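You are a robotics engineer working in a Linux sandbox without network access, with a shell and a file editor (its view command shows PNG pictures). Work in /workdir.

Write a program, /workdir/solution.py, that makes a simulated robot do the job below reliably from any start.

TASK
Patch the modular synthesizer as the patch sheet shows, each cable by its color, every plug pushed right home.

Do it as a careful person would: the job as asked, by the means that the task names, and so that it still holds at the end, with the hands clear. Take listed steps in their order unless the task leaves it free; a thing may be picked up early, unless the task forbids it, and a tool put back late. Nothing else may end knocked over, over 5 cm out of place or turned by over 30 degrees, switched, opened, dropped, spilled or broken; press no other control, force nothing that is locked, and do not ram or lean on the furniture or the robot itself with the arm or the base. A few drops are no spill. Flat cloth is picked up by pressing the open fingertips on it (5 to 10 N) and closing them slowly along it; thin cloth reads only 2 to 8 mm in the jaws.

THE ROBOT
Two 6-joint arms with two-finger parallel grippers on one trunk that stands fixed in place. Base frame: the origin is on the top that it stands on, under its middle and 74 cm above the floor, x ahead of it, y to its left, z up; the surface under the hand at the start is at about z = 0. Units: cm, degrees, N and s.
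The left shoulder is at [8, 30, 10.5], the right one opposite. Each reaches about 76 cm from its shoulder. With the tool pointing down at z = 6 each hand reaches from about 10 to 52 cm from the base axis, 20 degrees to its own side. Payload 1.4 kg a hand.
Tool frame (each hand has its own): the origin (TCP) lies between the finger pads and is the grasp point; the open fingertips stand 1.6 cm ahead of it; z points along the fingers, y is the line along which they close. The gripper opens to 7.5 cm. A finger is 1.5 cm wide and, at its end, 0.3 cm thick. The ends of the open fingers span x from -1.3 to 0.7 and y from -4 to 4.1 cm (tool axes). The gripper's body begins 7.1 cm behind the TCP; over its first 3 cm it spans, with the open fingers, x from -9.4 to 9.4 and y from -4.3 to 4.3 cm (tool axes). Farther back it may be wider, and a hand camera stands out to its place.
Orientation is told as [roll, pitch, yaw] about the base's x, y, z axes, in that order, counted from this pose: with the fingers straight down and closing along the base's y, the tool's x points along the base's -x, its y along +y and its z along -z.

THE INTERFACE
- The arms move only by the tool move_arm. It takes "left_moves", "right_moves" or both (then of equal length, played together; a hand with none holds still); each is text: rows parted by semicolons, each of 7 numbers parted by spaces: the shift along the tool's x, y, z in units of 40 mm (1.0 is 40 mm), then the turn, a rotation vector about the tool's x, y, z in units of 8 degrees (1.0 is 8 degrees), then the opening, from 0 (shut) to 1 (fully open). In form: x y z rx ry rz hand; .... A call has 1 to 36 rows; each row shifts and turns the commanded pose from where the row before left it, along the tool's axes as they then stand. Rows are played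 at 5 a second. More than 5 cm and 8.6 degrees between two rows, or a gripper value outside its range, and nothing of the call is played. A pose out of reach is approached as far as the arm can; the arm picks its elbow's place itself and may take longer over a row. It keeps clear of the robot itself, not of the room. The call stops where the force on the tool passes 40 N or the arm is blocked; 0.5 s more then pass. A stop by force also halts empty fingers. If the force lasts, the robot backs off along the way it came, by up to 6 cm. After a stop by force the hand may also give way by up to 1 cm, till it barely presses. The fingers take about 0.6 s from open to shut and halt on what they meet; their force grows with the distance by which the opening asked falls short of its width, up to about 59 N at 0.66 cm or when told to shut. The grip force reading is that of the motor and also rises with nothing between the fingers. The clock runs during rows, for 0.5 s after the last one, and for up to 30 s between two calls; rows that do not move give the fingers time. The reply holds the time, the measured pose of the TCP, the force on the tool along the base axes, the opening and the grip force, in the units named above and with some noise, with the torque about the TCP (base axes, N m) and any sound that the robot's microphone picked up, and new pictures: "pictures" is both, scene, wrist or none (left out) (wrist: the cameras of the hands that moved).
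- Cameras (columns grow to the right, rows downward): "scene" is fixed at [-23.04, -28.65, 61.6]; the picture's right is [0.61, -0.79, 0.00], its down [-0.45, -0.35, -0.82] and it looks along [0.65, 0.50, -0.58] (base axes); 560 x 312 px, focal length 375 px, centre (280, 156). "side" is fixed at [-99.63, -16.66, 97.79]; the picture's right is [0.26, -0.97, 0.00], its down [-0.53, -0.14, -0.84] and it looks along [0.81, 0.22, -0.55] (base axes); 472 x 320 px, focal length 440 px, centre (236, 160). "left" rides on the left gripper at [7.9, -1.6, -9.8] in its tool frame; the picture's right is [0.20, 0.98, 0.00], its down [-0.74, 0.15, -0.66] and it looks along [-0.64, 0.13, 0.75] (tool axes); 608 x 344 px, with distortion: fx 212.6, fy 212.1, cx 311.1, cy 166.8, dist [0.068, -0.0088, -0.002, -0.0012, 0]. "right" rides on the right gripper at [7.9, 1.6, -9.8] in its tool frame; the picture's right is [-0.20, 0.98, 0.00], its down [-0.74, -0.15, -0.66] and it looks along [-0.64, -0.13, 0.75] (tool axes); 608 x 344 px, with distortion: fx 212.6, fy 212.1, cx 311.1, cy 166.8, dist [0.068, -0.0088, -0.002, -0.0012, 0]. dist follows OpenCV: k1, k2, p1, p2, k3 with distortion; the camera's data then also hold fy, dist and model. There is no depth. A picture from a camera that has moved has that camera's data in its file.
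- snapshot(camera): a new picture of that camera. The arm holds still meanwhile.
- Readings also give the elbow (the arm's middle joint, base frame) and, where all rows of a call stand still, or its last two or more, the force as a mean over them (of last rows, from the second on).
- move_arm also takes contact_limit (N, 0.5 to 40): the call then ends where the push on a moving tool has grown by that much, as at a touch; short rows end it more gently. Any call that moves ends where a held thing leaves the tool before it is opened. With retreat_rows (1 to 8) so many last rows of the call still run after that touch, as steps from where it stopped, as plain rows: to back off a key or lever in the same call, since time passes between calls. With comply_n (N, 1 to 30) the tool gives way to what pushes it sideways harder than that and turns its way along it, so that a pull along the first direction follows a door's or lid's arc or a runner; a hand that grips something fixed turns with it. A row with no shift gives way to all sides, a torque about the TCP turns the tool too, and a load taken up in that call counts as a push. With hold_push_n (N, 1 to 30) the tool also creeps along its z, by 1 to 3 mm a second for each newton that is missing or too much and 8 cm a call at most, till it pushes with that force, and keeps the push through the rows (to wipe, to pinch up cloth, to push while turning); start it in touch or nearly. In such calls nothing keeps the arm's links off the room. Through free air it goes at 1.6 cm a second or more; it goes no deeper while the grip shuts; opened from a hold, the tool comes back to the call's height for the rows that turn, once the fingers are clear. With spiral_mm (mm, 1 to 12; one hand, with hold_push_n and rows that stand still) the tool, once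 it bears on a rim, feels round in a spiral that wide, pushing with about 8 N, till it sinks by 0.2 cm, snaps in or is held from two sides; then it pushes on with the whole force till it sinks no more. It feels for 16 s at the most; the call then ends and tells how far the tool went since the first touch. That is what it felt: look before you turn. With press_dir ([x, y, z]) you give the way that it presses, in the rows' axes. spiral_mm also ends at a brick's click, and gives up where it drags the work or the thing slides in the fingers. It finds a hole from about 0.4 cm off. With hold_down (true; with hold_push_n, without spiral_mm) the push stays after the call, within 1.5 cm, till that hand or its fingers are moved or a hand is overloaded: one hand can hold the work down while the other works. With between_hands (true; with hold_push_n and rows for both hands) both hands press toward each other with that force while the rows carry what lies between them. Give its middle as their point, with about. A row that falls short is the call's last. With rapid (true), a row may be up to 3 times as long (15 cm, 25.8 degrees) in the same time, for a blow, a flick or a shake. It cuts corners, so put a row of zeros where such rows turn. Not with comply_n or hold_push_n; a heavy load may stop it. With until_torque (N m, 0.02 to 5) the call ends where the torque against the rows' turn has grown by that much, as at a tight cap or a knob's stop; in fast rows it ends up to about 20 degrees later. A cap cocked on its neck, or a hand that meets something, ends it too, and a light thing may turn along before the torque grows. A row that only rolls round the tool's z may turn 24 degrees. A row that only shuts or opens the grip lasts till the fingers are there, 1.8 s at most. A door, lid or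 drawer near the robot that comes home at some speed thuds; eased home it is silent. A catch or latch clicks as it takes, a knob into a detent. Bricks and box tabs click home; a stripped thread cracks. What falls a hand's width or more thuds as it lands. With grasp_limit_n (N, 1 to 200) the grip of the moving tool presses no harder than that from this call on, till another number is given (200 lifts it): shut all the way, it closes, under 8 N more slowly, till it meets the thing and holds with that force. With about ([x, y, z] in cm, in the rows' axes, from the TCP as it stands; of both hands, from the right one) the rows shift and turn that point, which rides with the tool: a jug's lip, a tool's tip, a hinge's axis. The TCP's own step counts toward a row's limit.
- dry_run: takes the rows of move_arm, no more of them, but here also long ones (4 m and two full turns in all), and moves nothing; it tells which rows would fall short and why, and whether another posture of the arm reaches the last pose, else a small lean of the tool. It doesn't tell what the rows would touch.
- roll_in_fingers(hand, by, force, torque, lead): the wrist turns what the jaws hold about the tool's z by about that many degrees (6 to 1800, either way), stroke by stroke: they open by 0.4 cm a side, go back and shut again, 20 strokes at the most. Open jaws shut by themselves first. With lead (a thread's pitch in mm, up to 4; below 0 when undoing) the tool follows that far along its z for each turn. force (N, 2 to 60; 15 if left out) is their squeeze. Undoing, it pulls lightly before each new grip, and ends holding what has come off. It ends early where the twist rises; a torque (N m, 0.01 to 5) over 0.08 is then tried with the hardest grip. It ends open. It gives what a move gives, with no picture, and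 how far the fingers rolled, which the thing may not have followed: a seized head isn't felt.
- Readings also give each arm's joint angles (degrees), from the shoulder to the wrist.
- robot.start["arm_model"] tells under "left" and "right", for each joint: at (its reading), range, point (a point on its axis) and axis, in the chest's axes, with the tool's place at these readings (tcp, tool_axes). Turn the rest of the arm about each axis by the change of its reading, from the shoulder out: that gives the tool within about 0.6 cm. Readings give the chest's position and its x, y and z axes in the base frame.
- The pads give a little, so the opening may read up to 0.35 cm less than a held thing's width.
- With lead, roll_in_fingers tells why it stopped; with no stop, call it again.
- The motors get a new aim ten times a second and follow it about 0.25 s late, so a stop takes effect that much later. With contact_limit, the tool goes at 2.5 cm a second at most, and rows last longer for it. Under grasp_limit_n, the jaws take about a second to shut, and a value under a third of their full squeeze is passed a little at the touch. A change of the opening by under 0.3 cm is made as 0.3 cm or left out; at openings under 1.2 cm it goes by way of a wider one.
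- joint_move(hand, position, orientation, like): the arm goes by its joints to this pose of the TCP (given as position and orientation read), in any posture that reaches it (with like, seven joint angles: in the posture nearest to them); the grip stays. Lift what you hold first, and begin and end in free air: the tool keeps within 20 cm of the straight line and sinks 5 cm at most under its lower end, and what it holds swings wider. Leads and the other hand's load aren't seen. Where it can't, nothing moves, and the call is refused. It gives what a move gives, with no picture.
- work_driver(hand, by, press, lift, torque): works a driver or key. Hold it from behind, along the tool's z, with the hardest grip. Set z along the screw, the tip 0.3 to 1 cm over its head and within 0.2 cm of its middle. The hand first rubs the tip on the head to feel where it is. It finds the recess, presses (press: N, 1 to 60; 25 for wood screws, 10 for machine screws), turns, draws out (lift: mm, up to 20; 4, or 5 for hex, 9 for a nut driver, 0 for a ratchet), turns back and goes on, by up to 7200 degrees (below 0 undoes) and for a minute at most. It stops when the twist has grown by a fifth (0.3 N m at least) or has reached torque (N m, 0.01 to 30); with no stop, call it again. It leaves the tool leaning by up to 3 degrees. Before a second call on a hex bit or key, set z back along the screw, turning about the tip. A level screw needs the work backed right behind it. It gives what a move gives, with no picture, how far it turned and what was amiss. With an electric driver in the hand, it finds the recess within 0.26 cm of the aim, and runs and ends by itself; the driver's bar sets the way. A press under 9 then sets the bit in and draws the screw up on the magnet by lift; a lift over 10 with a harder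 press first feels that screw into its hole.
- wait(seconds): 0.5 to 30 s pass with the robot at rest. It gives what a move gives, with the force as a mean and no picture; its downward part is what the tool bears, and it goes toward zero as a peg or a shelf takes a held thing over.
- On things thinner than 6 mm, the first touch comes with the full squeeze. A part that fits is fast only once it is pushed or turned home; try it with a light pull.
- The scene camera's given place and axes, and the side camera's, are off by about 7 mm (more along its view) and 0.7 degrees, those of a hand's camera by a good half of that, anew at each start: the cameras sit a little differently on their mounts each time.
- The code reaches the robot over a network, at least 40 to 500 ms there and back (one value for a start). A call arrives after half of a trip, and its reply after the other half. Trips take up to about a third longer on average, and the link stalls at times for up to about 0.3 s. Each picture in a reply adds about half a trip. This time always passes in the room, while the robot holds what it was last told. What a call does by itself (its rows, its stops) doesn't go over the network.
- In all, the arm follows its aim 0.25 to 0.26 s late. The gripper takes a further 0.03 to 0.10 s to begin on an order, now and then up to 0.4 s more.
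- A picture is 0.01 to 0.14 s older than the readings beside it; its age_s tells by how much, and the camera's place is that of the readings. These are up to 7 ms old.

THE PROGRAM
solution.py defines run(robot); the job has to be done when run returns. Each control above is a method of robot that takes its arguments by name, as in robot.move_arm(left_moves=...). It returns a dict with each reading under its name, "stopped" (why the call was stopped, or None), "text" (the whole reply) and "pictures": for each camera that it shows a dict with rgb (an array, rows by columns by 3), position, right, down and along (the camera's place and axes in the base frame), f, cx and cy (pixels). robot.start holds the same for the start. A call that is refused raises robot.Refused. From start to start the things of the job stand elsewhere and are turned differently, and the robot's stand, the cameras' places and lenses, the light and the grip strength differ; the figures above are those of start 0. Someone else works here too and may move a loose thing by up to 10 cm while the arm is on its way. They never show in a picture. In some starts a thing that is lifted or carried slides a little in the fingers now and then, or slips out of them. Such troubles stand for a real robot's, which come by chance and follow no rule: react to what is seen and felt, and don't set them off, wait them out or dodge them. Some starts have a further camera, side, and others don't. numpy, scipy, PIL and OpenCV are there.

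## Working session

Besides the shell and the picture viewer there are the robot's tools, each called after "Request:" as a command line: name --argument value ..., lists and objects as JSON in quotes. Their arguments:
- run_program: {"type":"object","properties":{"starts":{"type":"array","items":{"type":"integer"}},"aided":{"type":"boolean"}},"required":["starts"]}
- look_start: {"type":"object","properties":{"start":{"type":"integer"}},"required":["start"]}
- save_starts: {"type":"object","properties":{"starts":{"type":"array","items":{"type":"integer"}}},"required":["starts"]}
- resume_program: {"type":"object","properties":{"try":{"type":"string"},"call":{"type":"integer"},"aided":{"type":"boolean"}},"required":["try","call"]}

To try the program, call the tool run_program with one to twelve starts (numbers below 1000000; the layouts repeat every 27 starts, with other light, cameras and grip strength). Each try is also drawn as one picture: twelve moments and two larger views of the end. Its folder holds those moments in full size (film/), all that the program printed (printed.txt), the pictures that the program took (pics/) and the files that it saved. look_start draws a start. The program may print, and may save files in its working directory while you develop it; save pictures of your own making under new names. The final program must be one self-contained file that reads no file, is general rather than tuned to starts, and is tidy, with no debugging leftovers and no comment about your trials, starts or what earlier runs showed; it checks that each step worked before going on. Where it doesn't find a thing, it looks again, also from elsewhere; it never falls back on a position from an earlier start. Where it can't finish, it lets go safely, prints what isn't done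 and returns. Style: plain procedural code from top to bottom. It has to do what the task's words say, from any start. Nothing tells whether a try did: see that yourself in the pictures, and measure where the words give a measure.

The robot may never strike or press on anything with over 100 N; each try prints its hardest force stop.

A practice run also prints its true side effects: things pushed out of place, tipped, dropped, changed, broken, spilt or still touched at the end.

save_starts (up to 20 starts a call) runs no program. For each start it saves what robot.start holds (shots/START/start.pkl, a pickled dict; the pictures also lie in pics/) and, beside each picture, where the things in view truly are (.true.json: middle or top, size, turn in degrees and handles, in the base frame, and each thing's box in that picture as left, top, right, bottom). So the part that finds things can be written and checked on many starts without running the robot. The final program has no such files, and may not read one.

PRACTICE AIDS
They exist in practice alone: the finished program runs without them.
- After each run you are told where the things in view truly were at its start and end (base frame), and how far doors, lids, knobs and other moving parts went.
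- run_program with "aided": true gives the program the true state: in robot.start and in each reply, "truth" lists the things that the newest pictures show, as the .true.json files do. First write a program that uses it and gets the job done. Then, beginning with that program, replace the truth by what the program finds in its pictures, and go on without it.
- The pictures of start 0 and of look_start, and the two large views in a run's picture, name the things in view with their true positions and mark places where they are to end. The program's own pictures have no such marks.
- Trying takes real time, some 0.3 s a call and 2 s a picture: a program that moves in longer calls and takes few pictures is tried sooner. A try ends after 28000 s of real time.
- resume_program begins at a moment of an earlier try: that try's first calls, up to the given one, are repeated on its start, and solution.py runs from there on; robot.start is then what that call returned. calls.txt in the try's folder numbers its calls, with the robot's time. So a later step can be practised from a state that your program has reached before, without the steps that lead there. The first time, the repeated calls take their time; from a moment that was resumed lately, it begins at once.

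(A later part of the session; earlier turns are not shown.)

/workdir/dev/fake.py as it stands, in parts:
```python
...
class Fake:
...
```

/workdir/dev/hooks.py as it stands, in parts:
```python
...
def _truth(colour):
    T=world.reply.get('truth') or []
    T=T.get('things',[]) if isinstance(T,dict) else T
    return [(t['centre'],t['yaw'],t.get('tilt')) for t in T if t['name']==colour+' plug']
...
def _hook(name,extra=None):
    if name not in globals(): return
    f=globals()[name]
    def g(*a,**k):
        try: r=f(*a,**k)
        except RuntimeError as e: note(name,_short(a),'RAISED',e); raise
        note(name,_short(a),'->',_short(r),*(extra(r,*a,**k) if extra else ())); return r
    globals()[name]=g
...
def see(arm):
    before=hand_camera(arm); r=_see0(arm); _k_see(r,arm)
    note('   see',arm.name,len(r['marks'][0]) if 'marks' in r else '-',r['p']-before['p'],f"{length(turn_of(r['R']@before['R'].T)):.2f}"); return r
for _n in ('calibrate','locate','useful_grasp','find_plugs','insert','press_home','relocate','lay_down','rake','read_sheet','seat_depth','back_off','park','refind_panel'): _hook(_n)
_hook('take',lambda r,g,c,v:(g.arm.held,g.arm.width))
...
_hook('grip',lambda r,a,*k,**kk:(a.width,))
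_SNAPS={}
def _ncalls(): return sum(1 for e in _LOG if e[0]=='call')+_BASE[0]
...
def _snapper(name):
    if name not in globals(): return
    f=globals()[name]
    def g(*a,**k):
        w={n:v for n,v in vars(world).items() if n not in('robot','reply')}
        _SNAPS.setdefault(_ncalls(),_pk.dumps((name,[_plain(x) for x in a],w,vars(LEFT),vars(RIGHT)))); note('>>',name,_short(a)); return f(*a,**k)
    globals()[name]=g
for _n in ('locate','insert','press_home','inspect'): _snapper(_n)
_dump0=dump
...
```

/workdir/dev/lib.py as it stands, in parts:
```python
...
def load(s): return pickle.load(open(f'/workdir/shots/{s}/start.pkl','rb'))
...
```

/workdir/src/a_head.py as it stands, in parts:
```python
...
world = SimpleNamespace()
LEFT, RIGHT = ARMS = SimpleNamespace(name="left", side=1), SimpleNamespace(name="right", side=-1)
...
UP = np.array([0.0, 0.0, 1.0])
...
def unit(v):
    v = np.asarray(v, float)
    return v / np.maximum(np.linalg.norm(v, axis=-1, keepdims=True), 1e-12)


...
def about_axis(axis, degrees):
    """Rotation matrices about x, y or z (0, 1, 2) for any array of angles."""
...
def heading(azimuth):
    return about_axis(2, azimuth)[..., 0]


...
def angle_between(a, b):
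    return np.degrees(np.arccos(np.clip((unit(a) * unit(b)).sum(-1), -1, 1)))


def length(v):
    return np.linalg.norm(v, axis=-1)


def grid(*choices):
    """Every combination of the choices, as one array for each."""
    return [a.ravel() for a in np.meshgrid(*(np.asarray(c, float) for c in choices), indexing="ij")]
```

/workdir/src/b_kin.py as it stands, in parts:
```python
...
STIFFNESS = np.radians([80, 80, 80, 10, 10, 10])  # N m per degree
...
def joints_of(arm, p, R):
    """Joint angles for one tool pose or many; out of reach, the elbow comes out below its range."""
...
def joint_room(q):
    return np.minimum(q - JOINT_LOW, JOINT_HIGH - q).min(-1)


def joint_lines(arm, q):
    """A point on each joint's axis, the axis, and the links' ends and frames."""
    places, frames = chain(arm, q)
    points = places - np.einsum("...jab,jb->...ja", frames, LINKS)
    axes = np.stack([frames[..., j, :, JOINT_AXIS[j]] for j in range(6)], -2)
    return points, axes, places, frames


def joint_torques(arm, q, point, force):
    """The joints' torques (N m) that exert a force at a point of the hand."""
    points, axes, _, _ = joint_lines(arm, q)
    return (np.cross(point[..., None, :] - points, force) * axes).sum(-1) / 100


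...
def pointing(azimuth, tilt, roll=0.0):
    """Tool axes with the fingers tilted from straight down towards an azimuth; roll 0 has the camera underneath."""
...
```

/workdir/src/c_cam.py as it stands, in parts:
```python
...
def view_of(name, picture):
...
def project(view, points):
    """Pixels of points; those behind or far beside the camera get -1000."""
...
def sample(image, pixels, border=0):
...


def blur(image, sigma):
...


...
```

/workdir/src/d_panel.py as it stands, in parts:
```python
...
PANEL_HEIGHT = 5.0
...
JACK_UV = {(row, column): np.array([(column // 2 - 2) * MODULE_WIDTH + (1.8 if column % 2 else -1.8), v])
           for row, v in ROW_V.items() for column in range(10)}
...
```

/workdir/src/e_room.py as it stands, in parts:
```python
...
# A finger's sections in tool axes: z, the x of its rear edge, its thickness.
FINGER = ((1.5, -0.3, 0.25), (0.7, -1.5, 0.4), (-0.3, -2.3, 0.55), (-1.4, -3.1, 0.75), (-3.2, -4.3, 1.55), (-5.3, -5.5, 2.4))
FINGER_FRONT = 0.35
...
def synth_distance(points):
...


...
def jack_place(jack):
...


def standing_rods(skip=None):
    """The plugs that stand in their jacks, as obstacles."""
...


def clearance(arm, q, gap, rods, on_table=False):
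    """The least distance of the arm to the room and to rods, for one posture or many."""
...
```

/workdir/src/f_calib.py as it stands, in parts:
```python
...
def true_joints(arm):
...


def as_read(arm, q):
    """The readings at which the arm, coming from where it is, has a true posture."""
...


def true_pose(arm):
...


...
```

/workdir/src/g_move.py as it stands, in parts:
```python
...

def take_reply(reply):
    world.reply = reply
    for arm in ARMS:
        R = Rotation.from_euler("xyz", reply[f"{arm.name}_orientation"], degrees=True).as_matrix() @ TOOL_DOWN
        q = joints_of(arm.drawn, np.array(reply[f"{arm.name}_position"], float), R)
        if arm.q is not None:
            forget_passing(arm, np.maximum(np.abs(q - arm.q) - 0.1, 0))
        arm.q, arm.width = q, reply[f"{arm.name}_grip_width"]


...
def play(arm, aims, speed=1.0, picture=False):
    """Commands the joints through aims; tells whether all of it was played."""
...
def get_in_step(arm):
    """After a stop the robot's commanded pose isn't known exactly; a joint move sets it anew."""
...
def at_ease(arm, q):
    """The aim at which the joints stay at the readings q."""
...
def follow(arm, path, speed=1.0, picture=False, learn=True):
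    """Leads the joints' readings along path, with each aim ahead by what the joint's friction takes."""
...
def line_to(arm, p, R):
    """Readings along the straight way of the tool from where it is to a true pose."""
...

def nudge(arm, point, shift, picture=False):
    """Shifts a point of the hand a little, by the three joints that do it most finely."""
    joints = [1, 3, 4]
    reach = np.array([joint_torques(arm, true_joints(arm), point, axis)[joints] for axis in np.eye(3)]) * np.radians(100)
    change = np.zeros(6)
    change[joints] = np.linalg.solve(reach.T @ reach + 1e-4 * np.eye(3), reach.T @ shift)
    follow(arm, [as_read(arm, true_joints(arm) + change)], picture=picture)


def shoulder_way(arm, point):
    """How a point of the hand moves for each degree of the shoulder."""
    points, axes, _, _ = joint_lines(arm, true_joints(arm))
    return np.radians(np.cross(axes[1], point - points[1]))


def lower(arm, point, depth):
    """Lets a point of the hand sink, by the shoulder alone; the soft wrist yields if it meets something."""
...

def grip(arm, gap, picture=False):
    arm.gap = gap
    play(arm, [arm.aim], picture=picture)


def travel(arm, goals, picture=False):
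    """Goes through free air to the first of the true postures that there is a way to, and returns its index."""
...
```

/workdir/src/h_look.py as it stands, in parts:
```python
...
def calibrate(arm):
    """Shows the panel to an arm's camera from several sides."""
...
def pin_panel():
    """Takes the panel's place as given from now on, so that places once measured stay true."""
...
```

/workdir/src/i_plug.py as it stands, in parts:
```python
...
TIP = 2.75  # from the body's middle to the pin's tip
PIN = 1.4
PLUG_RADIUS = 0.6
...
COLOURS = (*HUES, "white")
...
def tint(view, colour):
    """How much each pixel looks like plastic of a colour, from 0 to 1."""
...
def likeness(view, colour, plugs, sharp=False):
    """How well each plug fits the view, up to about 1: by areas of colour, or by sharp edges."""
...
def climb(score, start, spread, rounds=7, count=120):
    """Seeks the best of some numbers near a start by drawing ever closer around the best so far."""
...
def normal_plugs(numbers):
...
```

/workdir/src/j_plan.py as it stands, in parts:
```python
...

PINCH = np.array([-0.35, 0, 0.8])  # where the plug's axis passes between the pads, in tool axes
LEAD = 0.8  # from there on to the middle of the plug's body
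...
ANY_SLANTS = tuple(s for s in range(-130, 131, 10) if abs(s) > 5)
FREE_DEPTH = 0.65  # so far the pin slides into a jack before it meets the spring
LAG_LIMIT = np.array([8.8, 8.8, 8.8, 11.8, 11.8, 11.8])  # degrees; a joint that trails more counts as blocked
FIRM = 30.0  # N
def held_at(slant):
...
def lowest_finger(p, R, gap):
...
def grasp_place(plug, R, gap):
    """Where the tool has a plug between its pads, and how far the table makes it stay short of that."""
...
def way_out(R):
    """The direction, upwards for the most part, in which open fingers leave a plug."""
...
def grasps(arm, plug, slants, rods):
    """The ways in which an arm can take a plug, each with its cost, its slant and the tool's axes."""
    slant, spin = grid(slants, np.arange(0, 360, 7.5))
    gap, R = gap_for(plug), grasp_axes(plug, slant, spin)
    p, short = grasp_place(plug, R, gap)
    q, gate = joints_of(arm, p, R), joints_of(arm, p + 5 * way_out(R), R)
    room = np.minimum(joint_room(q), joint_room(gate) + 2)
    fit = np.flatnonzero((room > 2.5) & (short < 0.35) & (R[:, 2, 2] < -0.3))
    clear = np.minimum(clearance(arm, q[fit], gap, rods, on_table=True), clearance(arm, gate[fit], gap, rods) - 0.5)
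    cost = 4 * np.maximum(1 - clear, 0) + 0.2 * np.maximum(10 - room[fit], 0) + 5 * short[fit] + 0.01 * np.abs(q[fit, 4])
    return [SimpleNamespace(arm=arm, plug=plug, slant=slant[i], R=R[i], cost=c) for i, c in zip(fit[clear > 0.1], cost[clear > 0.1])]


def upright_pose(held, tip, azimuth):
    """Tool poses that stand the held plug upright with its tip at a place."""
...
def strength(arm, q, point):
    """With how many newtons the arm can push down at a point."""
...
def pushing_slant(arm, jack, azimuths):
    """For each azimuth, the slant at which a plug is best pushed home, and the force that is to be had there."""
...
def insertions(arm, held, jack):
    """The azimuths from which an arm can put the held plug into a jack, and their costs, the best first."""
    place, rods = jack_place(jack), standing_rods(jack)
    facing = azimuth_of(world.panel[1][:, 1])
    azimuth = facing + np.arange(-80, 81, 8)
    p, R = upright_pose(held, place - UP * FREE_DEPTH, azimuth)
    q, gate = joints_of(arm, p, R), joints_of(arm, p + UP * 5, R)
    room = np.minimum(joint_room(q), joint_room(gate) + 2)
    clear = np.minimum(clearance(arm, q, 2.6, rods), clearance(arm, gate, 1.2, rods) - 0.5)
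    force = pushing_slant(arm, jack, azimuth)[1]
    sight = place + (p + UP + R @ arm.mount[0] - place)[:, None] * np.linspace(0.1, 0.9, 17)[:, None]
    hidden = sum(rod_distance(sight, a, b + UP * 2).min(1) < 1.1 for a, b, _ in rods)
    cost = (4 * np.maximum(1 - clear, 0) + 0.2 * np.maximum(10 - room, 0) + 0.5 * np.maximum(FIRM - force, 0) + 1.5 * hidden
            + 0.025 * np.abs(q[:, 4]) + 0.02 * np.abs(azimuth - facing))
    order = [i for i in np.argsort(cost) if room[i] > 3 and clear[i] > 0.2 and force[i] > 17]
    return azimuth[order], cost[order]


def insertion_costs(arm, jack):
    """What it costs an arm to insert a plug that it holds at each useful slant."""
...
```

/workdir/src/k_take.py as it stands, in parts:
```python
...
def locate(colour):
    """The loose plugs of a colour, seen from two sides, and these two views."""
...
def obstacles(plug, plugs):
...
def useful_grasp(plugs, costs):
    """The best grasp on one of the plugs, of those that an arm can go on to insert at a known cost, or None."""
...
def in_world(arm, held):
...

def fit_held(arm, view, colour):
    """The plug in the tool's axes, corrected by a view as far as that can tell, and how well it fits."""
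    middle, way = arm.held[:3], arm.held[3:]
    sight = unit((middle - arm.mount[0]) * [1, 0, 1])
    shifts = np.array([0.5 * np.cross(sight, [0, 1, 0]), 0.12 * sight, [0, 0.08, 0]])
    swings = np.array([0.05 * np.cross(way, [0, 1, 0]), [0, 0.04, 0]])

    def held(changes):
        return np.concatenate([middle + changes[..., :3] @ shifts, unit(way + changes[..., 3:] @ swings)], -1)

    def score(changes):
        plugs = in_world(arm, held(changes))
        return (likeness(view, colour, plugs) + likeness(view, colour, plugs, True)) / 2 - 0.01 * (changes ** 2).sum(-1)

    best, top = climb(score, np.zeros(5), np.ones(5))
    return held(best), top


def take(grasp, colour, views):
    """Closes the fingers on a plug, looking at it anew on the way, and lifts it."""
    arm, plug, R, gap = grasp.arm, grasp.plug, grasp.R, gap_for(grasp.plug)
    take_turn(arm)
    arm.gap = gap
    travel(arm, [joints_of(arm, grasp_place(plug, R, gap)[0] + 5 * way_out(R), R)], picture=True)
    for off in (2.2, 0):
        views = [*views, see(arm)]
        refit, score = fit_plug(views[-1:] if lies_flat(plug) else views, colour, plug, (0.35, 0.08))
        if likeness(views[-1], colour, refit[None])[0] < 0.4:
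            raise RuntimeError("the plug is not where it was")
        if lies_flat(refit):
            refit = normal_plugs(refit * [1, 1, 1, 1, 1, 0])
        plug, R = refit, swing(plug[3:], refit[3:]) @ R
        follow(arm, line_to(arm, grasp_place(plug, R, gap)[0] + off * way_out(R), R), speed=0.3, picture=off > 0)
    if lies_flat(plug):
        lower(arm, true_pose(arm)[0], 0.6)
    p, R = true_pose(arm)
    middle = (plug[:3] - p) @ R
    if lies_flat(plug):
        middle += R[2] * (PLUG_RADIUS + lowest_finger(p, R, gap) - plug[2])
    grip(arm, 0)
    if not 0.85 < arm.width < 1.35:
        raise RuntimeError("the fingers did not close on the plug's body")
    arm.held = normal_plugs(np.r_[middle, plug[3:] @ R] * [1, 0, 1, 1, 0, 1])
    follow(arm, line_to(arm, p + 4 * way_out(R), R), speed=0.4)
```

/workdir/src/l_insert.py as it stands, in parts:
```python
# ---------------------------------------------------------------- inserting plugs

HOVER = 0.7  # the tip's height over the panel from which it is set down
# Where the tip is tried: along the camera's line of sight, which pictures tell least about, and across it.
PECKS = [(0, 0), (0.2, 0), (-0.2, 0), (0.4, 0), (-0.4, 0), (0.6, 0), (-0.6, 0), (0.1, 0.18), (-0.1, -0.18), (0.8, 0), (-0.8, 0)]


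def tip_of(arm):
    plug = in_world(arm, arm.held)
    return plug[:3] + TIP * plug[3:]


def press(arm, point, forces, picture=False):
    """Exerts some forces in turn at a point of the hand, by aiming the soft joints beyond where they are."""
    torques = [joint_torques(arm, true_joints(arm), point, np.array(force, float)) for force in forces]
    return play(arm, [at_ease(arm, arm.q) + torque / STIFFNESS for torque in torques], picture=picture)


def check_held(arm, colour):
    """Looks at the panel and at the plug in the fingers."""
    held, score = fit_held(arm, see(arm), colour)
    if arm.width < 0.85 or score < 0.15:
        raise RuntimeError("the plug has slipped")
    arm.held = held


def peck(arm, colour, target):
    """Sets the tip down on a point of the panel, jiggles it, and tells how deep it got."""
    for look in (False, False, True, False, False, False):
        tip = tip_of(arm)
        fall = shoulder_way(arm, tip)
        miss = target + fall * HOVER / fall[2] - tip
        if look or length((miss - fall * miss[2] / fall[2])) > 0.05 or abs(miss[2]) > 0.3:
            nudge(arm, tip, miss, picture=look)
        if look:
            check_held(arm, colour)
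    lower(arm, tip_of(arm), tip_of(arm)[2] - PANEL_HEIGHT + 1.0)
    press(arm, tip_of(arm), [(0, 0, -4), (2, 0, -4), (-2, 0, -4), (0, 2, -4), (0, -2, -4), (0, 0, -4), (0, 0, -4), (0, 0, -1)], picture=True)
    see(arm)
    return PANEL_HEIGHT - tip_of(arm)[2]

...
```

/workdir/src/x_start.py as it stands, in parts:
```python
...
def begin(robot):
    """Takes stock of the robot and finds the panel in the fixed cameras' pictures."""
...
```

```bash
cd /workdir && python3 - <<'E'
def sub(p,a,b,n=1):
    s=open(p).read(); assert a in s,(p,a); open(p,'w').write(s.replace(a,b))
def cut(p,a,b,new):
    s=open(p).read(); i=s.index(a); j=s.index(b,i) if b else len(s); open(p,'w').write(s[:i]+new+s[j:])
open('dev/ed.py','w').write('''def sub(p,a,b):
    p='/workdir/src/'+p; s=open(p).read(); assert s.count(a)==1,(p,a,s.count(a)); open(p,'w').write(s.replace(a,b))
def cut(p,a,b,new):
    p='/workdir/src/'+p; s=open(p).read(); i=s.index(a); j=s.index(b,i) if b else len(s); open(p,'w').write(s[:i]+new+s[j:])
''')
sub('src/e_room.py','FINGER = ((1.5, -0.3, 0.25), (0.7, -1.5, 0.4)','FINGER = ((1.55, -0.95, 0.25), (0.7, -1.5, 0.4)')
sub('src/j_plan.py','PINCH = np.array([-0.35, 0, 0.8])','PINCH = np.array([-0.35, 0, 0.6])')
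sub('src/j_plan.py','(short < 0.35)','(short < 0.8)')
sub('src/j_plan.py','FREE_DEPTH = 0.65  # so far the pin slides into a jack before it meets the spring\n','')
sub('src/j_plan.py','place - UP * FREE_DEPTH, azimuth','place - UP * PIN / 2, azimuth')
sub('src/j_plan.py','np.array([8.8, 8.8, 8.8, 11.8, 11.8, 11.8])','np.array([8.8, 8.6, 8.8, 11.8, 11.8, 11.8])')
cut('src/g_move.py','def shoulder_way','def grip','''def joint_ways(arm, point):
    """How a point of the hand moves for each degree of each joint."""
    points, axes, _, _ = joint_lines(arm, true_joints(arm))
    return np.radians(np.cross(axes, point - points))


def nudge(arm, point, shift):
    """Shifts a point of the hand a little, by the three joints that do it most finely."""
    joints = [1, 3, 4]
    ways = joint_ways(arm, point)[joints]
    change = np.zeros(6)
    change[joints] = np.linalg.solve(ways @ ways.T + 1e-4 * np.eye(3), ways @ shift)
    follow(arm, [as_read(arm, true_joints(arm) + change)])


def press(arm, point, steps):
    """Bears on something with a point of the hand, by aiming the soft joints beyond where they can get.

    Each step lowers the point by the shoulder, strokes it sideways by the base joint (both cm) and pushes down (N).
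    """
    sideways, downward = joint_ways(arm, point)[:2]
    aims = []
    for sink, stroke, push in steps:
        turns = np.array([stroke / length(sideways), sink / -downward[2], 0, 0, 0, 0])
        torques = joint_torques(arm, true_joints(arm), point, np.sign(stroke) * unit(sideways) - push * UP)
        aims.append(at_ease(arm, arm.q) + turns + np.sign(turns) * np.ptp(arm.lag, axis=0) / 2 + torques / STIFFNESS)
    return play(arm, aims)


def relax(arm, picture=False):
    play(arm, [at_ease(arm, arm.q)] * 2, picture=picture)


def withdraw(arm, distance, picture=False):
    get_in_step(arm)
    p, R = true_pose(arm)
    follow(arm, line_to(arm, p + distance * way_out(R), R), speed=0.45, picture=picture, learn=False)


''')
cut('src/g_move.py','def nudge(arm, point, shift, picture','def joint_ways','')
sub('src/k_take.py','''        lower(arm, true_pose(arm)[0], 0.6)
''','''        press(arm, true_pose(arm)[0], [(0.4, 0, 0.7), (0.8, 0, 0.7), (0.8, 0, 0.7)])
''')
sub('src/k_take.py','''    follow(arm, line_to(arm, p + 4 * way_out(R), R), speed=0.4)
''','''    arm.taken_as = R
    withdraw(arm, 4)
''')
cut('src/k_take.py','def fit_held','def take','''def fit_held(arm, view, colour):
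    """The plug in the tool's axes, corrected by a view as far as that can tell, and how well it fits."""
    middle, way = arm.held[:3], arm.held[3:]
    sight = unit((middle - arm.mount[0]) * [1, 0, 1])
    changes = np.array([[*(0.5 * np.cross(sight, [0, 1, 0])), 0, 0, 0], [0, 0.08, 0, 0, 0, 0], [0, 0, 0, 0, 0.04, 0]])

    def score(shares):
        plugs = in_world(arm, normal_plugs(arm.held + shares @ changes))
        return (likeness(view, colour, plugs) + likeness(view, colour, plugs, True)) / 2 - 0.005 * (shares ** 2).sum(-1)

    best, top = climb(score, np.zeros(3), np.ones(3))
    return normal_plugs(arm.held + best @ changes), top


''')
sub('src/k_take.py','''    middle, way = arm.held[:3], arm.held[3:]
    sight = unit((middle - arm.mount[0]) * [1, 0, 1])''','''    sight = unit((arm.held[:3] - arm.mount[0]) * [1, 0, 1])''')
s=open('src/k_take.py').read()
s+='''def clutter(views, colour, points):
    """How much of other cables the views show around points on the table, from 0 to 1."""
    shown = [np.max([tint(view, c) for c in COLOURS if c != colour], 0) * view["free"] for view in views]
    ring = np.vstack([heading(np.arange(0, 360, 15)) * radius for radius in (1, 2, 3, 4)])
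    return np.max([sample(image, project(view, points[:, None] + ring)).mean(1) for view, image in zip(views, shown)], 0) ** 0.5


def flat_grasp_costs(plugs, costs):
    """Roughly, what it would cost to take and insert each of many plugs that lie on the table."""
    slant, best = 57, np.full(len(plugs), 30.0)
    for arm in ARMS:
        azimuth = np.degrees(np.arctan2(plugs[:, 4], plugs[:, 3]))
        R = pointing(azimuth[:, None] + [-20, 0, 20], 90 - slant, 180)
        q = joints_of(arm, plugs[:, None, :3] + UP, R)
        cramped = np.maximum(12 - joint_room(q).min(1), 0) + 4 * np.maximum(2.5 - clearance(arm, q[:, 1], 3.0, [], on_table=True), 0)
        best = np.minimum(best, costs[arm.name].get(slant, 30) + 0.5 * cramped)
    return best


def lay_down(arm, colour, costs, views=()):
    """Draws the held plug to a place on the table where it can be taken for its jack, and lets it go."""
    plug, R = in_world(arm, arm.held), arm.taken_as
    way = unit(R @ arm.held[3:] * [1, 1, 0])
    spots = np.column_stack(grid(np.arange(4, 56, 2.5), np.arange(-62, 63, 2.5), [PLUG_RADIUS]))
    drags = (spots - plug[:3]) * [1, 1, 0]
    swerve = np.degrees(np.arctan2(np.cross(way, drags)[:, 2], drags @ way))
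    turns = about_axis(2, swerve * (1 - np.exp(-length(drags) / 12)))
    R = turns @ R
    p = spots - R @ arm.held[:3]
    p[:, 2] -= np.minimum(lowest_finger(p, R, 1.2), (p + R @ (arm.held[:3] + TIP * arm.held[3:]))[:, 2]) - 0.5
    cost = flat_grasp_costs(np.hstack([spots, turns @ way]), costs) + 0.06 * length(drags) + 0.015 * np.abs(swerve)
    cost += np.maximum(8 - length(drags), 0) + world.dice.uniform(0, 0.7, len(spots))
    for jack in (jack for jack, owner in world.filled.items() if owner == colour):
        cost += 2 * np.maximum(length(spots - jack_place(jack)) - 22, 0)
    if views:
        cost += 6 * clutter(views, colour, spots)
    ahead = p + UP * 3 - unit(drags) * np.minimum(length(drags) / 2, 8)[:, None]
    q, before = joints_of(arm, p, R), joints_of(arm, ahead, R)
    fit = np.flatnonzero((np.minimum(joint_room(q), joint_room(before)) > 5) & (synth_distance(spots) > 5))
    fit = fit[np.minimum(*(clearance(arm, x[fit], 3.0, standing_rods(), on_table=True) for x in (q, before))) > 1]
    fit = fit[np.argsort(cost[fit])[:12]]
    best = fit[travel(arm, before[fit])]
    follow(arm, line_to(arm, p[best], R[best]), speed=0.4)
    grip(arm, 3.0)
    arm.held, world.last_seen[colour] = None, spots[best]
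    withdraw(arm, 5)


def fetch(colour, jack):
    """Gets a plug into a hand that can insert it, first moving it if it lies awkwardly; returns that arm."""
    costs = {arm.name: insertion_costs(arm, jack) for arm in ARMS}
    for _ in range(5):
        plugs, views = locate(colour)
        grasp = useful_grasp(plugs, costs)
        if grasp:
            take(grasp, colour, views)
            return grasp.arm
        options = [grasp for arm in ARMS for plug in plugs for grasp in grasps(arm, plug, ANY_SLANTS, obstacles(plug, plugs))]
        if not options:
            raise RuntimeError("the plug is out of reach")
        grasp = min(options, key=lambda grasp: grasp.cost + 0.03 * angle_between(grasp.R[:, 2], -UP))
        take(grasp, colour, views)
        lay_down(grasp.arm, colour, costs, views)
    raise RuntimeError("the plug will not lie within reach")


'''
open('src/k_take.py','w').write(s)
open('src/l_insert.py','w').write('''# ---------------------------------------------------------------- inserting plugs

HOVER = 0.8  # the tip's height over the panel from which it is set down
STROKES = (0.35, -0.55, 0.7, -0.85, 1.0, -1.1, 0.6)  # the joints' play and give take up about half a centimetre of each


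def tip_of(arm):
    plug = in_world(arm, arm.held)
    return plug[:3] + TIP * plug[3:]


def check_held(arm, colour):
    """Looks at the panel and at the plug in the fingers."""
    held, score = fit_held(arm, see(arm), colour)
    if arm.width < 0.85 or score < 0.15:
        raise RuntimeError("the plug has slipped")
    arm.held = held


def peck(arm, target):
    """Sets the tip down on the panel and rubs it sideways, so that it drops into a hole nearby; tells where it ends."""
    for _ in range(3):
        tip = tip_of(arm)
        fall = joint_ways(arm, tip)[1]
        miss = target + fall * HOVER / fall[2] - tip
        if length(miss - fall * miss[2] / fall[2]) > 0.08 or abs(miss[2]) > 0.4:
            nudge(arm, tip, miss)
    sink = tip_of(arm)[2] - PANEL_HEIGHT + 0.35
    steps = [(sink * share, 0, 0.7) for share in (0.5, 0.75, 1, 1)] + [(sink, 0, 2.5)]
    steps += [(sink, stroke, 2.5) for stroke in STROKES for _ in range(3)] + [(sink, 0, push) for push in (2.5, 5, 6, 6, 6)]
    if not press(arm, tip_of(arm), steps):
        raise RuntimeError("the arm was stopped")
    relax(arm, picture=True)
    see(arm)
    return tip_of(arm)


def insert(arm, colour, jack):
    """Finds a jack with the tip of the held plug; returns the hand's azimuth."""
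    azimuths = insertions(arm, arm.held, jack)[0]
    azimuth = azimuths[travel(arm, joints_of(arm, *upright_pose(arm.held, jack_place(jack) + UP * 4.5, azimuths)), picture=True)]
    check_held(arm, colour)
    # Pictures tell least about where the tip is along the line of sight, so that is the way to search.
    offsets = np.arange(-1.2, 1.21, 0.04)
    chances = 1 / (1 + (offsets / 0.3) ** 2) ** 2
    for _ in range(10):
        shift = offsets[np.argmax(blur(chances, 2))] * heading(azimuth)
        follow(arm, line_to(arm, *upright_pose(arm.held, jack_place(jack) + shift + UP * HOVER, azimuth)), speed=0.3, picture=True)
        check_held(arm, colour)
        miss = peck(arm, jack_place(jack) + shift) - jack_place(jack)
        if miss[2] < -0.15:
            world.filled[jack] = colour
            return azimuth
        chances *= 1 - 0.93 * np.exp(-((offsets - miss @ heading(azimuth)) / 0.14) ** 4)
    raise RuntimeError("the plug did not find the jack")


def push_in(arm, jack):
    """Pushes ever harder, as far as the arm can, until the plug snaps home; tells whether it did."""
    most = min(strength(arm, true_joints(arm), jack_place(jack)), FIRM)
    for push in np.unique(np.minimum([11, 18, 24, FIRM], most)):
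        whole = press(arm, jack_place(jack), [(0.1, stroke, push) for stroke in (0, 0.1, 0.1, -0.1, -0.1, 0, 0)])
        snapped = "snap" in world.heard
        if snapped or not whole:
            break
    relax(arm)
    grip(arm, 2.6)
    arm.held = None
    return snapped


def regrip(arm, jack, azimuth):
    """Takes a plug that stands in its jack from more above, where the arm can push harder; tells whether it is there."""
    get_in_step(arm)
    held = held_at(pushing_slant(arm, jack, np.array([azimuth]))[0][0])
    follow(arm, line_to(arm, *upright_pose(held, jack_place(jack) - UP * 0.6, azimuth)), speed=0.4, picture=True)
    see(arm)
    follow(arm, line_to(arm, *upright_pose(held, jack_place(jack) - UP * 0.6, azimuth)), speed=0.4)
    grip(arm, 0)
    return 0.85 < arm.width < 1.35


def plug_in(colour, jack):
    arm = fetch(colour, jack)
    azimuth = insert(arm, colour, jack)
    home = push_in(arm, jack)
    for _ in range(2):
        if not home and regrip(arm, jack, azimuth):
            home = push_in(arm, jack)
    grip(arm, 2.6)
    withdraw(arm, 5, picture=True)
    see(arm)
    world.last_seen[colour] = jack_place(jack) * [1, 1, 0] - 8 * world.panel[1][:, 1]
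    return home


''')
E
cat > dev/x2.py <<'E'
PATCH={'yellow':(0,2),'red':(2,4),'green':(1,6),'blue':(4,8),'white':(6,9)}
def run(robot):
    begin(robot)
    for arm in sorted(ARMS,key=lambda a:-length(a.base-world.panel[0])): calibrate(arm)
    pin_panel()
    for colour,(o,i) in PATCH.items():
        for jack in (('out',o),('in',i)):
            plug_in(colour,jack)
E
python3 - <<'E'
p='/workdir/dev/hooks.py'; s=open(p).read()
i=s.index("for _n in ('calibrate'"); j=s.index("_SNAPS={}")
s=s[:i]+'''for _n in ('calibrate','useful_grasp','find_plugs','insert','plug_in','push_in','regrip','rake','read_sheet','seat_depth','back_off','park','refind_panel'): _hook(_n)
_hook('locate',lambda r,c,*k:(_truth(c),))
_hook('lay_down',lambda r,a,c,*k:(world.last_seen[c],_truth(c)))
_hook('take',lambda r,g,c,v:(g.arm.held,g.arm.width))
_hook('fit_held',lambda r,a,v,c,*k:(_truth(c),))
def _rel(a,t):
    d=unit(true_pose(a)[1][:,2]*[1,1,0]); j=min(JACK_UV,key=lambda j:length(jack_place(j)-t)); m=tip_of(a)-jack_place(j); return np.array([m@d,m@np.cross(UP,d),m[2]])
_hook('peck',lambda r,a,t,*k:('rel',_rel(a,t)))
_hook('grip',lambda r,a,*k,**kk:(a.width,))
'''+s[j:]
s=s.replace("for _n in ('locate','insert','press_home','inspect'): _snapper(_n)","for _n in ('locate','insert','inspect'): _snapper(_n)")
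open(p,'w').write(s)
E
python3 dev/build.py dev/x2.py dev/hooks.py; cd dev; python3 - <<'E'
from lib import *
begin(Fake(load(5))); a=LEFT
P=np.array([33.6,24.9,.6,-1,0,0.]); g=min(grasps(a,P,ANY_SLANTS,[]),key=lambda g:g.cost+0.03*angle_between(g.R[:,2],-UP)); print(g.slant,g.cost)
travel(a,[joints_of(a,grasp_place(P,g.R,3.)[0]+UP*4,g.R)]); a.held=held_at(g.slant); a.taken_as=g.R
t=time.time(); lay_down(a,'green',{x.name:insertion_costs(x,('out',1)) for x in ARMS},[view_of('scene',load(5)['pictures']['scene'])]); print(world.last_seen,time.time()-t)
E
```

```text
1506 lines
90.0 1.7500086910146009
{'green': array([14. , 20.5,  0.6])} 0.13730788230895996
```

Request:
run_program --starts '[5]' --aided true

```text
start 5: the program ran to its end; ended at 76 s after 25 calls; force stops 0; side effects: none; picture: runs/028_start5/film.png
truly, at the start (base frame, cm): yellow patch cable middle [31.2, 25.2, 0.3]; yellow plug middle [20.1, 22.3, 0.6], turned -58.0 degrees; yellow plug middle [22.1, 19.1, 0.6], turned -58.0 degrees; red patch cable middle [36.6, 43.5, 0.3]; red plug middle [25.3, 43.8, 0.6], turned -82.0 degrees; red plug middle [25.8, 40.0, 0.6], turned -82.0 degrees; green patch cable middle [46.0, 23.5, 0.3]; green plug middle [33.6, 24.9, 0.6], turned -95.0 degrees; green plug middle [33.3, 21.1, 0.6], turned -95.0 degrees; blue patch cable middle [52.5, -29.5, 0.3]; blue plug middle [41.4, -32.0, 0.6], turned -67.0 degrees; blue plug middle [42.9, -35.5, 0.6], turned -67.0 degrees; white patch cable middle [36.1, -17.3, 0.3]; white plug middle [25.7, -12.7, 0.6], turned -80.0 degrees; white plug middle [26.4, -16.4, 0.6], turned -80.0 degrees; modular synthesizer middle [49.9, 1.1, 3.2], turned -91.0 degrees
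truly, at the end (base frame, cm): yellow patch cable middle [52.4, 20.8, 2.7]; yellow plug middle [37.2, 23.7, 0.6], turned -93.0 degrees; yellow plug middle [50.6, 10.8, 6.4], turned -63.0 degrees; red patch cable middle [36.6, 43.5, 0.3]; red plug middle [25.3, 43.8, 0.6], turned -82.0 degrees; red plug middle [25.8, 40.0, 0.6], turned -82.0 degrees; green patch cable middle [47.0, 23.6, 0.4]; green plug middle [34.1, 21.0, 0.6], turned -92.0 degrees; blue patch cable middle [52.5, -29.5, 0.3]; blue plug middle [41.4, -32.0, 0.6], turned -67.0 degrees; blue plug middle [42.9, -35.5, 0.6], turned -67.0 degrees; white patch cable middle [36.1, -17.3, 0.3]; white plug middle [25.7, -12.7, 0.6], turned -80.0 degrees; white plug middle [26.4, -16.4, 0.6], turned -80.0 degrees; modular synthesizer middle [49.9, 1.1, 3.2], turned -91.0 degrees; patch sheet middle [66.4, 0.0, 13.3], turned -90.0 degrees
CRASH *a,**k)
           ~^^^^^^^^
  File "solution.py", line 1313, in peck
    raise RuntimeError("the arm was stopped")
RuntimeError: the arm was stopped

cpu 3 calls 25
```

```bash
cd /workdir; grep -vE "   see|find_plugs|>>|fit_held|grip \[" runs/028_start5/notes.txt | cut -c1-220
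```

```text
[1 t5] park [left] -> None
[4 t15] calibrate [right] -> None
[5 t20] park [right] -> None
[8 t32] calibrate [left] -> None
[13 t43] locate [yellow] -> [[[21.81 19.41  0.7  -0.83 -0.55 -0.06] [19.83 22.65  0.68 -0.83 -0.55 -0.02]] [view+ view+]] [([20.1, 22.3, 0.6], -58.0, 90), ([22.1, 19.1, 0.6], -58.0, 90)]
[13 t43] useful_grasp [[[21.81 19.41  0.7  -0.83 -0.55 -0.06] [19.83 22.65  0.68 -0.83 -0.55 -0.02]] dict] -> <left 52 c1.8 [21.81 19.41  0.7  -0.83 -0.55 -0.06]>
[19 t57] take [<left 52 c1.8 [21.81 19.41  0.7  -0.83 -0.55 -0.06]> yellow [view+ view+]] -> None [-0.13  0.    1.44  0.76  0.    0.65] 0.95
[25 t70] STOP stopped in row 24 (left hand): the held thing left the tool; the commanded pose is now the measured one []
[25 t76] peck [left [45.44 18.67  5.  ]] RAISED the arm was stopped
[25 t76] insert [left yellow [out 0]] RAISED the arm was stopped
[25 t76] plug_in [yellow [out 0]] RAISED the arm was stopped
[25 t76] Traceback (most recent call last):
  File "solution.py", line 1444, in run
    try: _run(_Proxy(robot))
         ~~~~^^^^^^^^^^^^^^^
  File "solution.py", line 1413, in run
    plug_in(colour,jack)
    ~~~~~~~^^^^^^^^^^^^^
  File "solution.py", line 1465, in g
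    try: r=f(*a,**k)
           ~^^^^^^^^
  File "solution.py", line 1366, in plug_in
    azimuth = insert(arm, colour, jack)
  File "solution.py", line 1495, in g
                                                                                                                                      ~^^^^^^^^
  File "solution.py", line 1465, in g
    try: r=f(*a,**k)
           ~^^^^^^^^
  File "solution.py", line 1331, in insert
    miss = peck(arm, jack_place(jack) + shift) - jack_place(jack)
           ~~~~^^^^^^^^^^^^^^^^^^^^^^^^^^^^^^^
  File "solution.py", line 1465, in g
    try: r=f(*a,**k)
           ~^^^^^^^^
  File "solution.py", line 1313, in peck
    raise RuntimeError("the arm was stopped")
RuntimeError: the arm was stopped
```

```bash
cd /workdir && wc -l src/*.py dev/*.py && ls runs | tail -5
```

```text
    68 src/a_head.py
    75 src/b_kin.py
    58 src/c_cam.py
   146 src/d_panel.py
   156 src/e_room.py
    75 src/f_calib.py
   173 src/g_move.py
    84 src/h_look.py
   168 src/i_plug.py
   112 src/j_plan.py
   166 src/k_take.py
    96 src/l_insert.py
    28 src/x_start.py
    91 dev/base.py
     6 dev/build.py
     5 dev/chk.py
     5 dev/dry.py
    24 dev/e1.py
    35 dev/e10.py
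    15 dev/e11.py
    13 dev/e12.py
    26 dev/e2.py
    20 dev/e3.py
    28 dev/e4.py
    25 dev/e5.py
    46 dev/e6.py
    27 dev/e7.py
    22 dev/e8.py
    50 dev/e9.py
     4 dev/ed.py
    19 dev/fake.py
    22 dev/fing.py
    38 dev/geo.py
    10 dev/geo2.py
    58 dev/hooks.py
    74 dev/kin.py
    42 dev/lay.py
    48 dev/lib.py
    16 dev/mont.py
    13 dev/sheet.py
    15 dev/stiff.py
    18 dev/t1.py
    11 dev/t10.py
     5 dev/t11.py
    23 dev/t12.py
    40 dev/t13.py
    17 dev/t14.py
    10 dev/t15.py
    31 dev/t16.py
    19 dev/t17.py
    28 dev/t18.py
    16 dev/t2.py
    23 dev/t3.py
    19 dev/t4.py
    12 dev/t5.py
     9 dev/t6.py
    11 dev/t7.py
    23 dev/t8.py
     7 dev/t9.py
    34 dev/wrap.py
    27 dev/x1.py
     8 dev/x2.py
    36 dev/x3.py
    28 dev/x4.py
    29 dev/z1.py
  2686 total
024_start5
025_start5
026_start5
027_start5
028_start5
```

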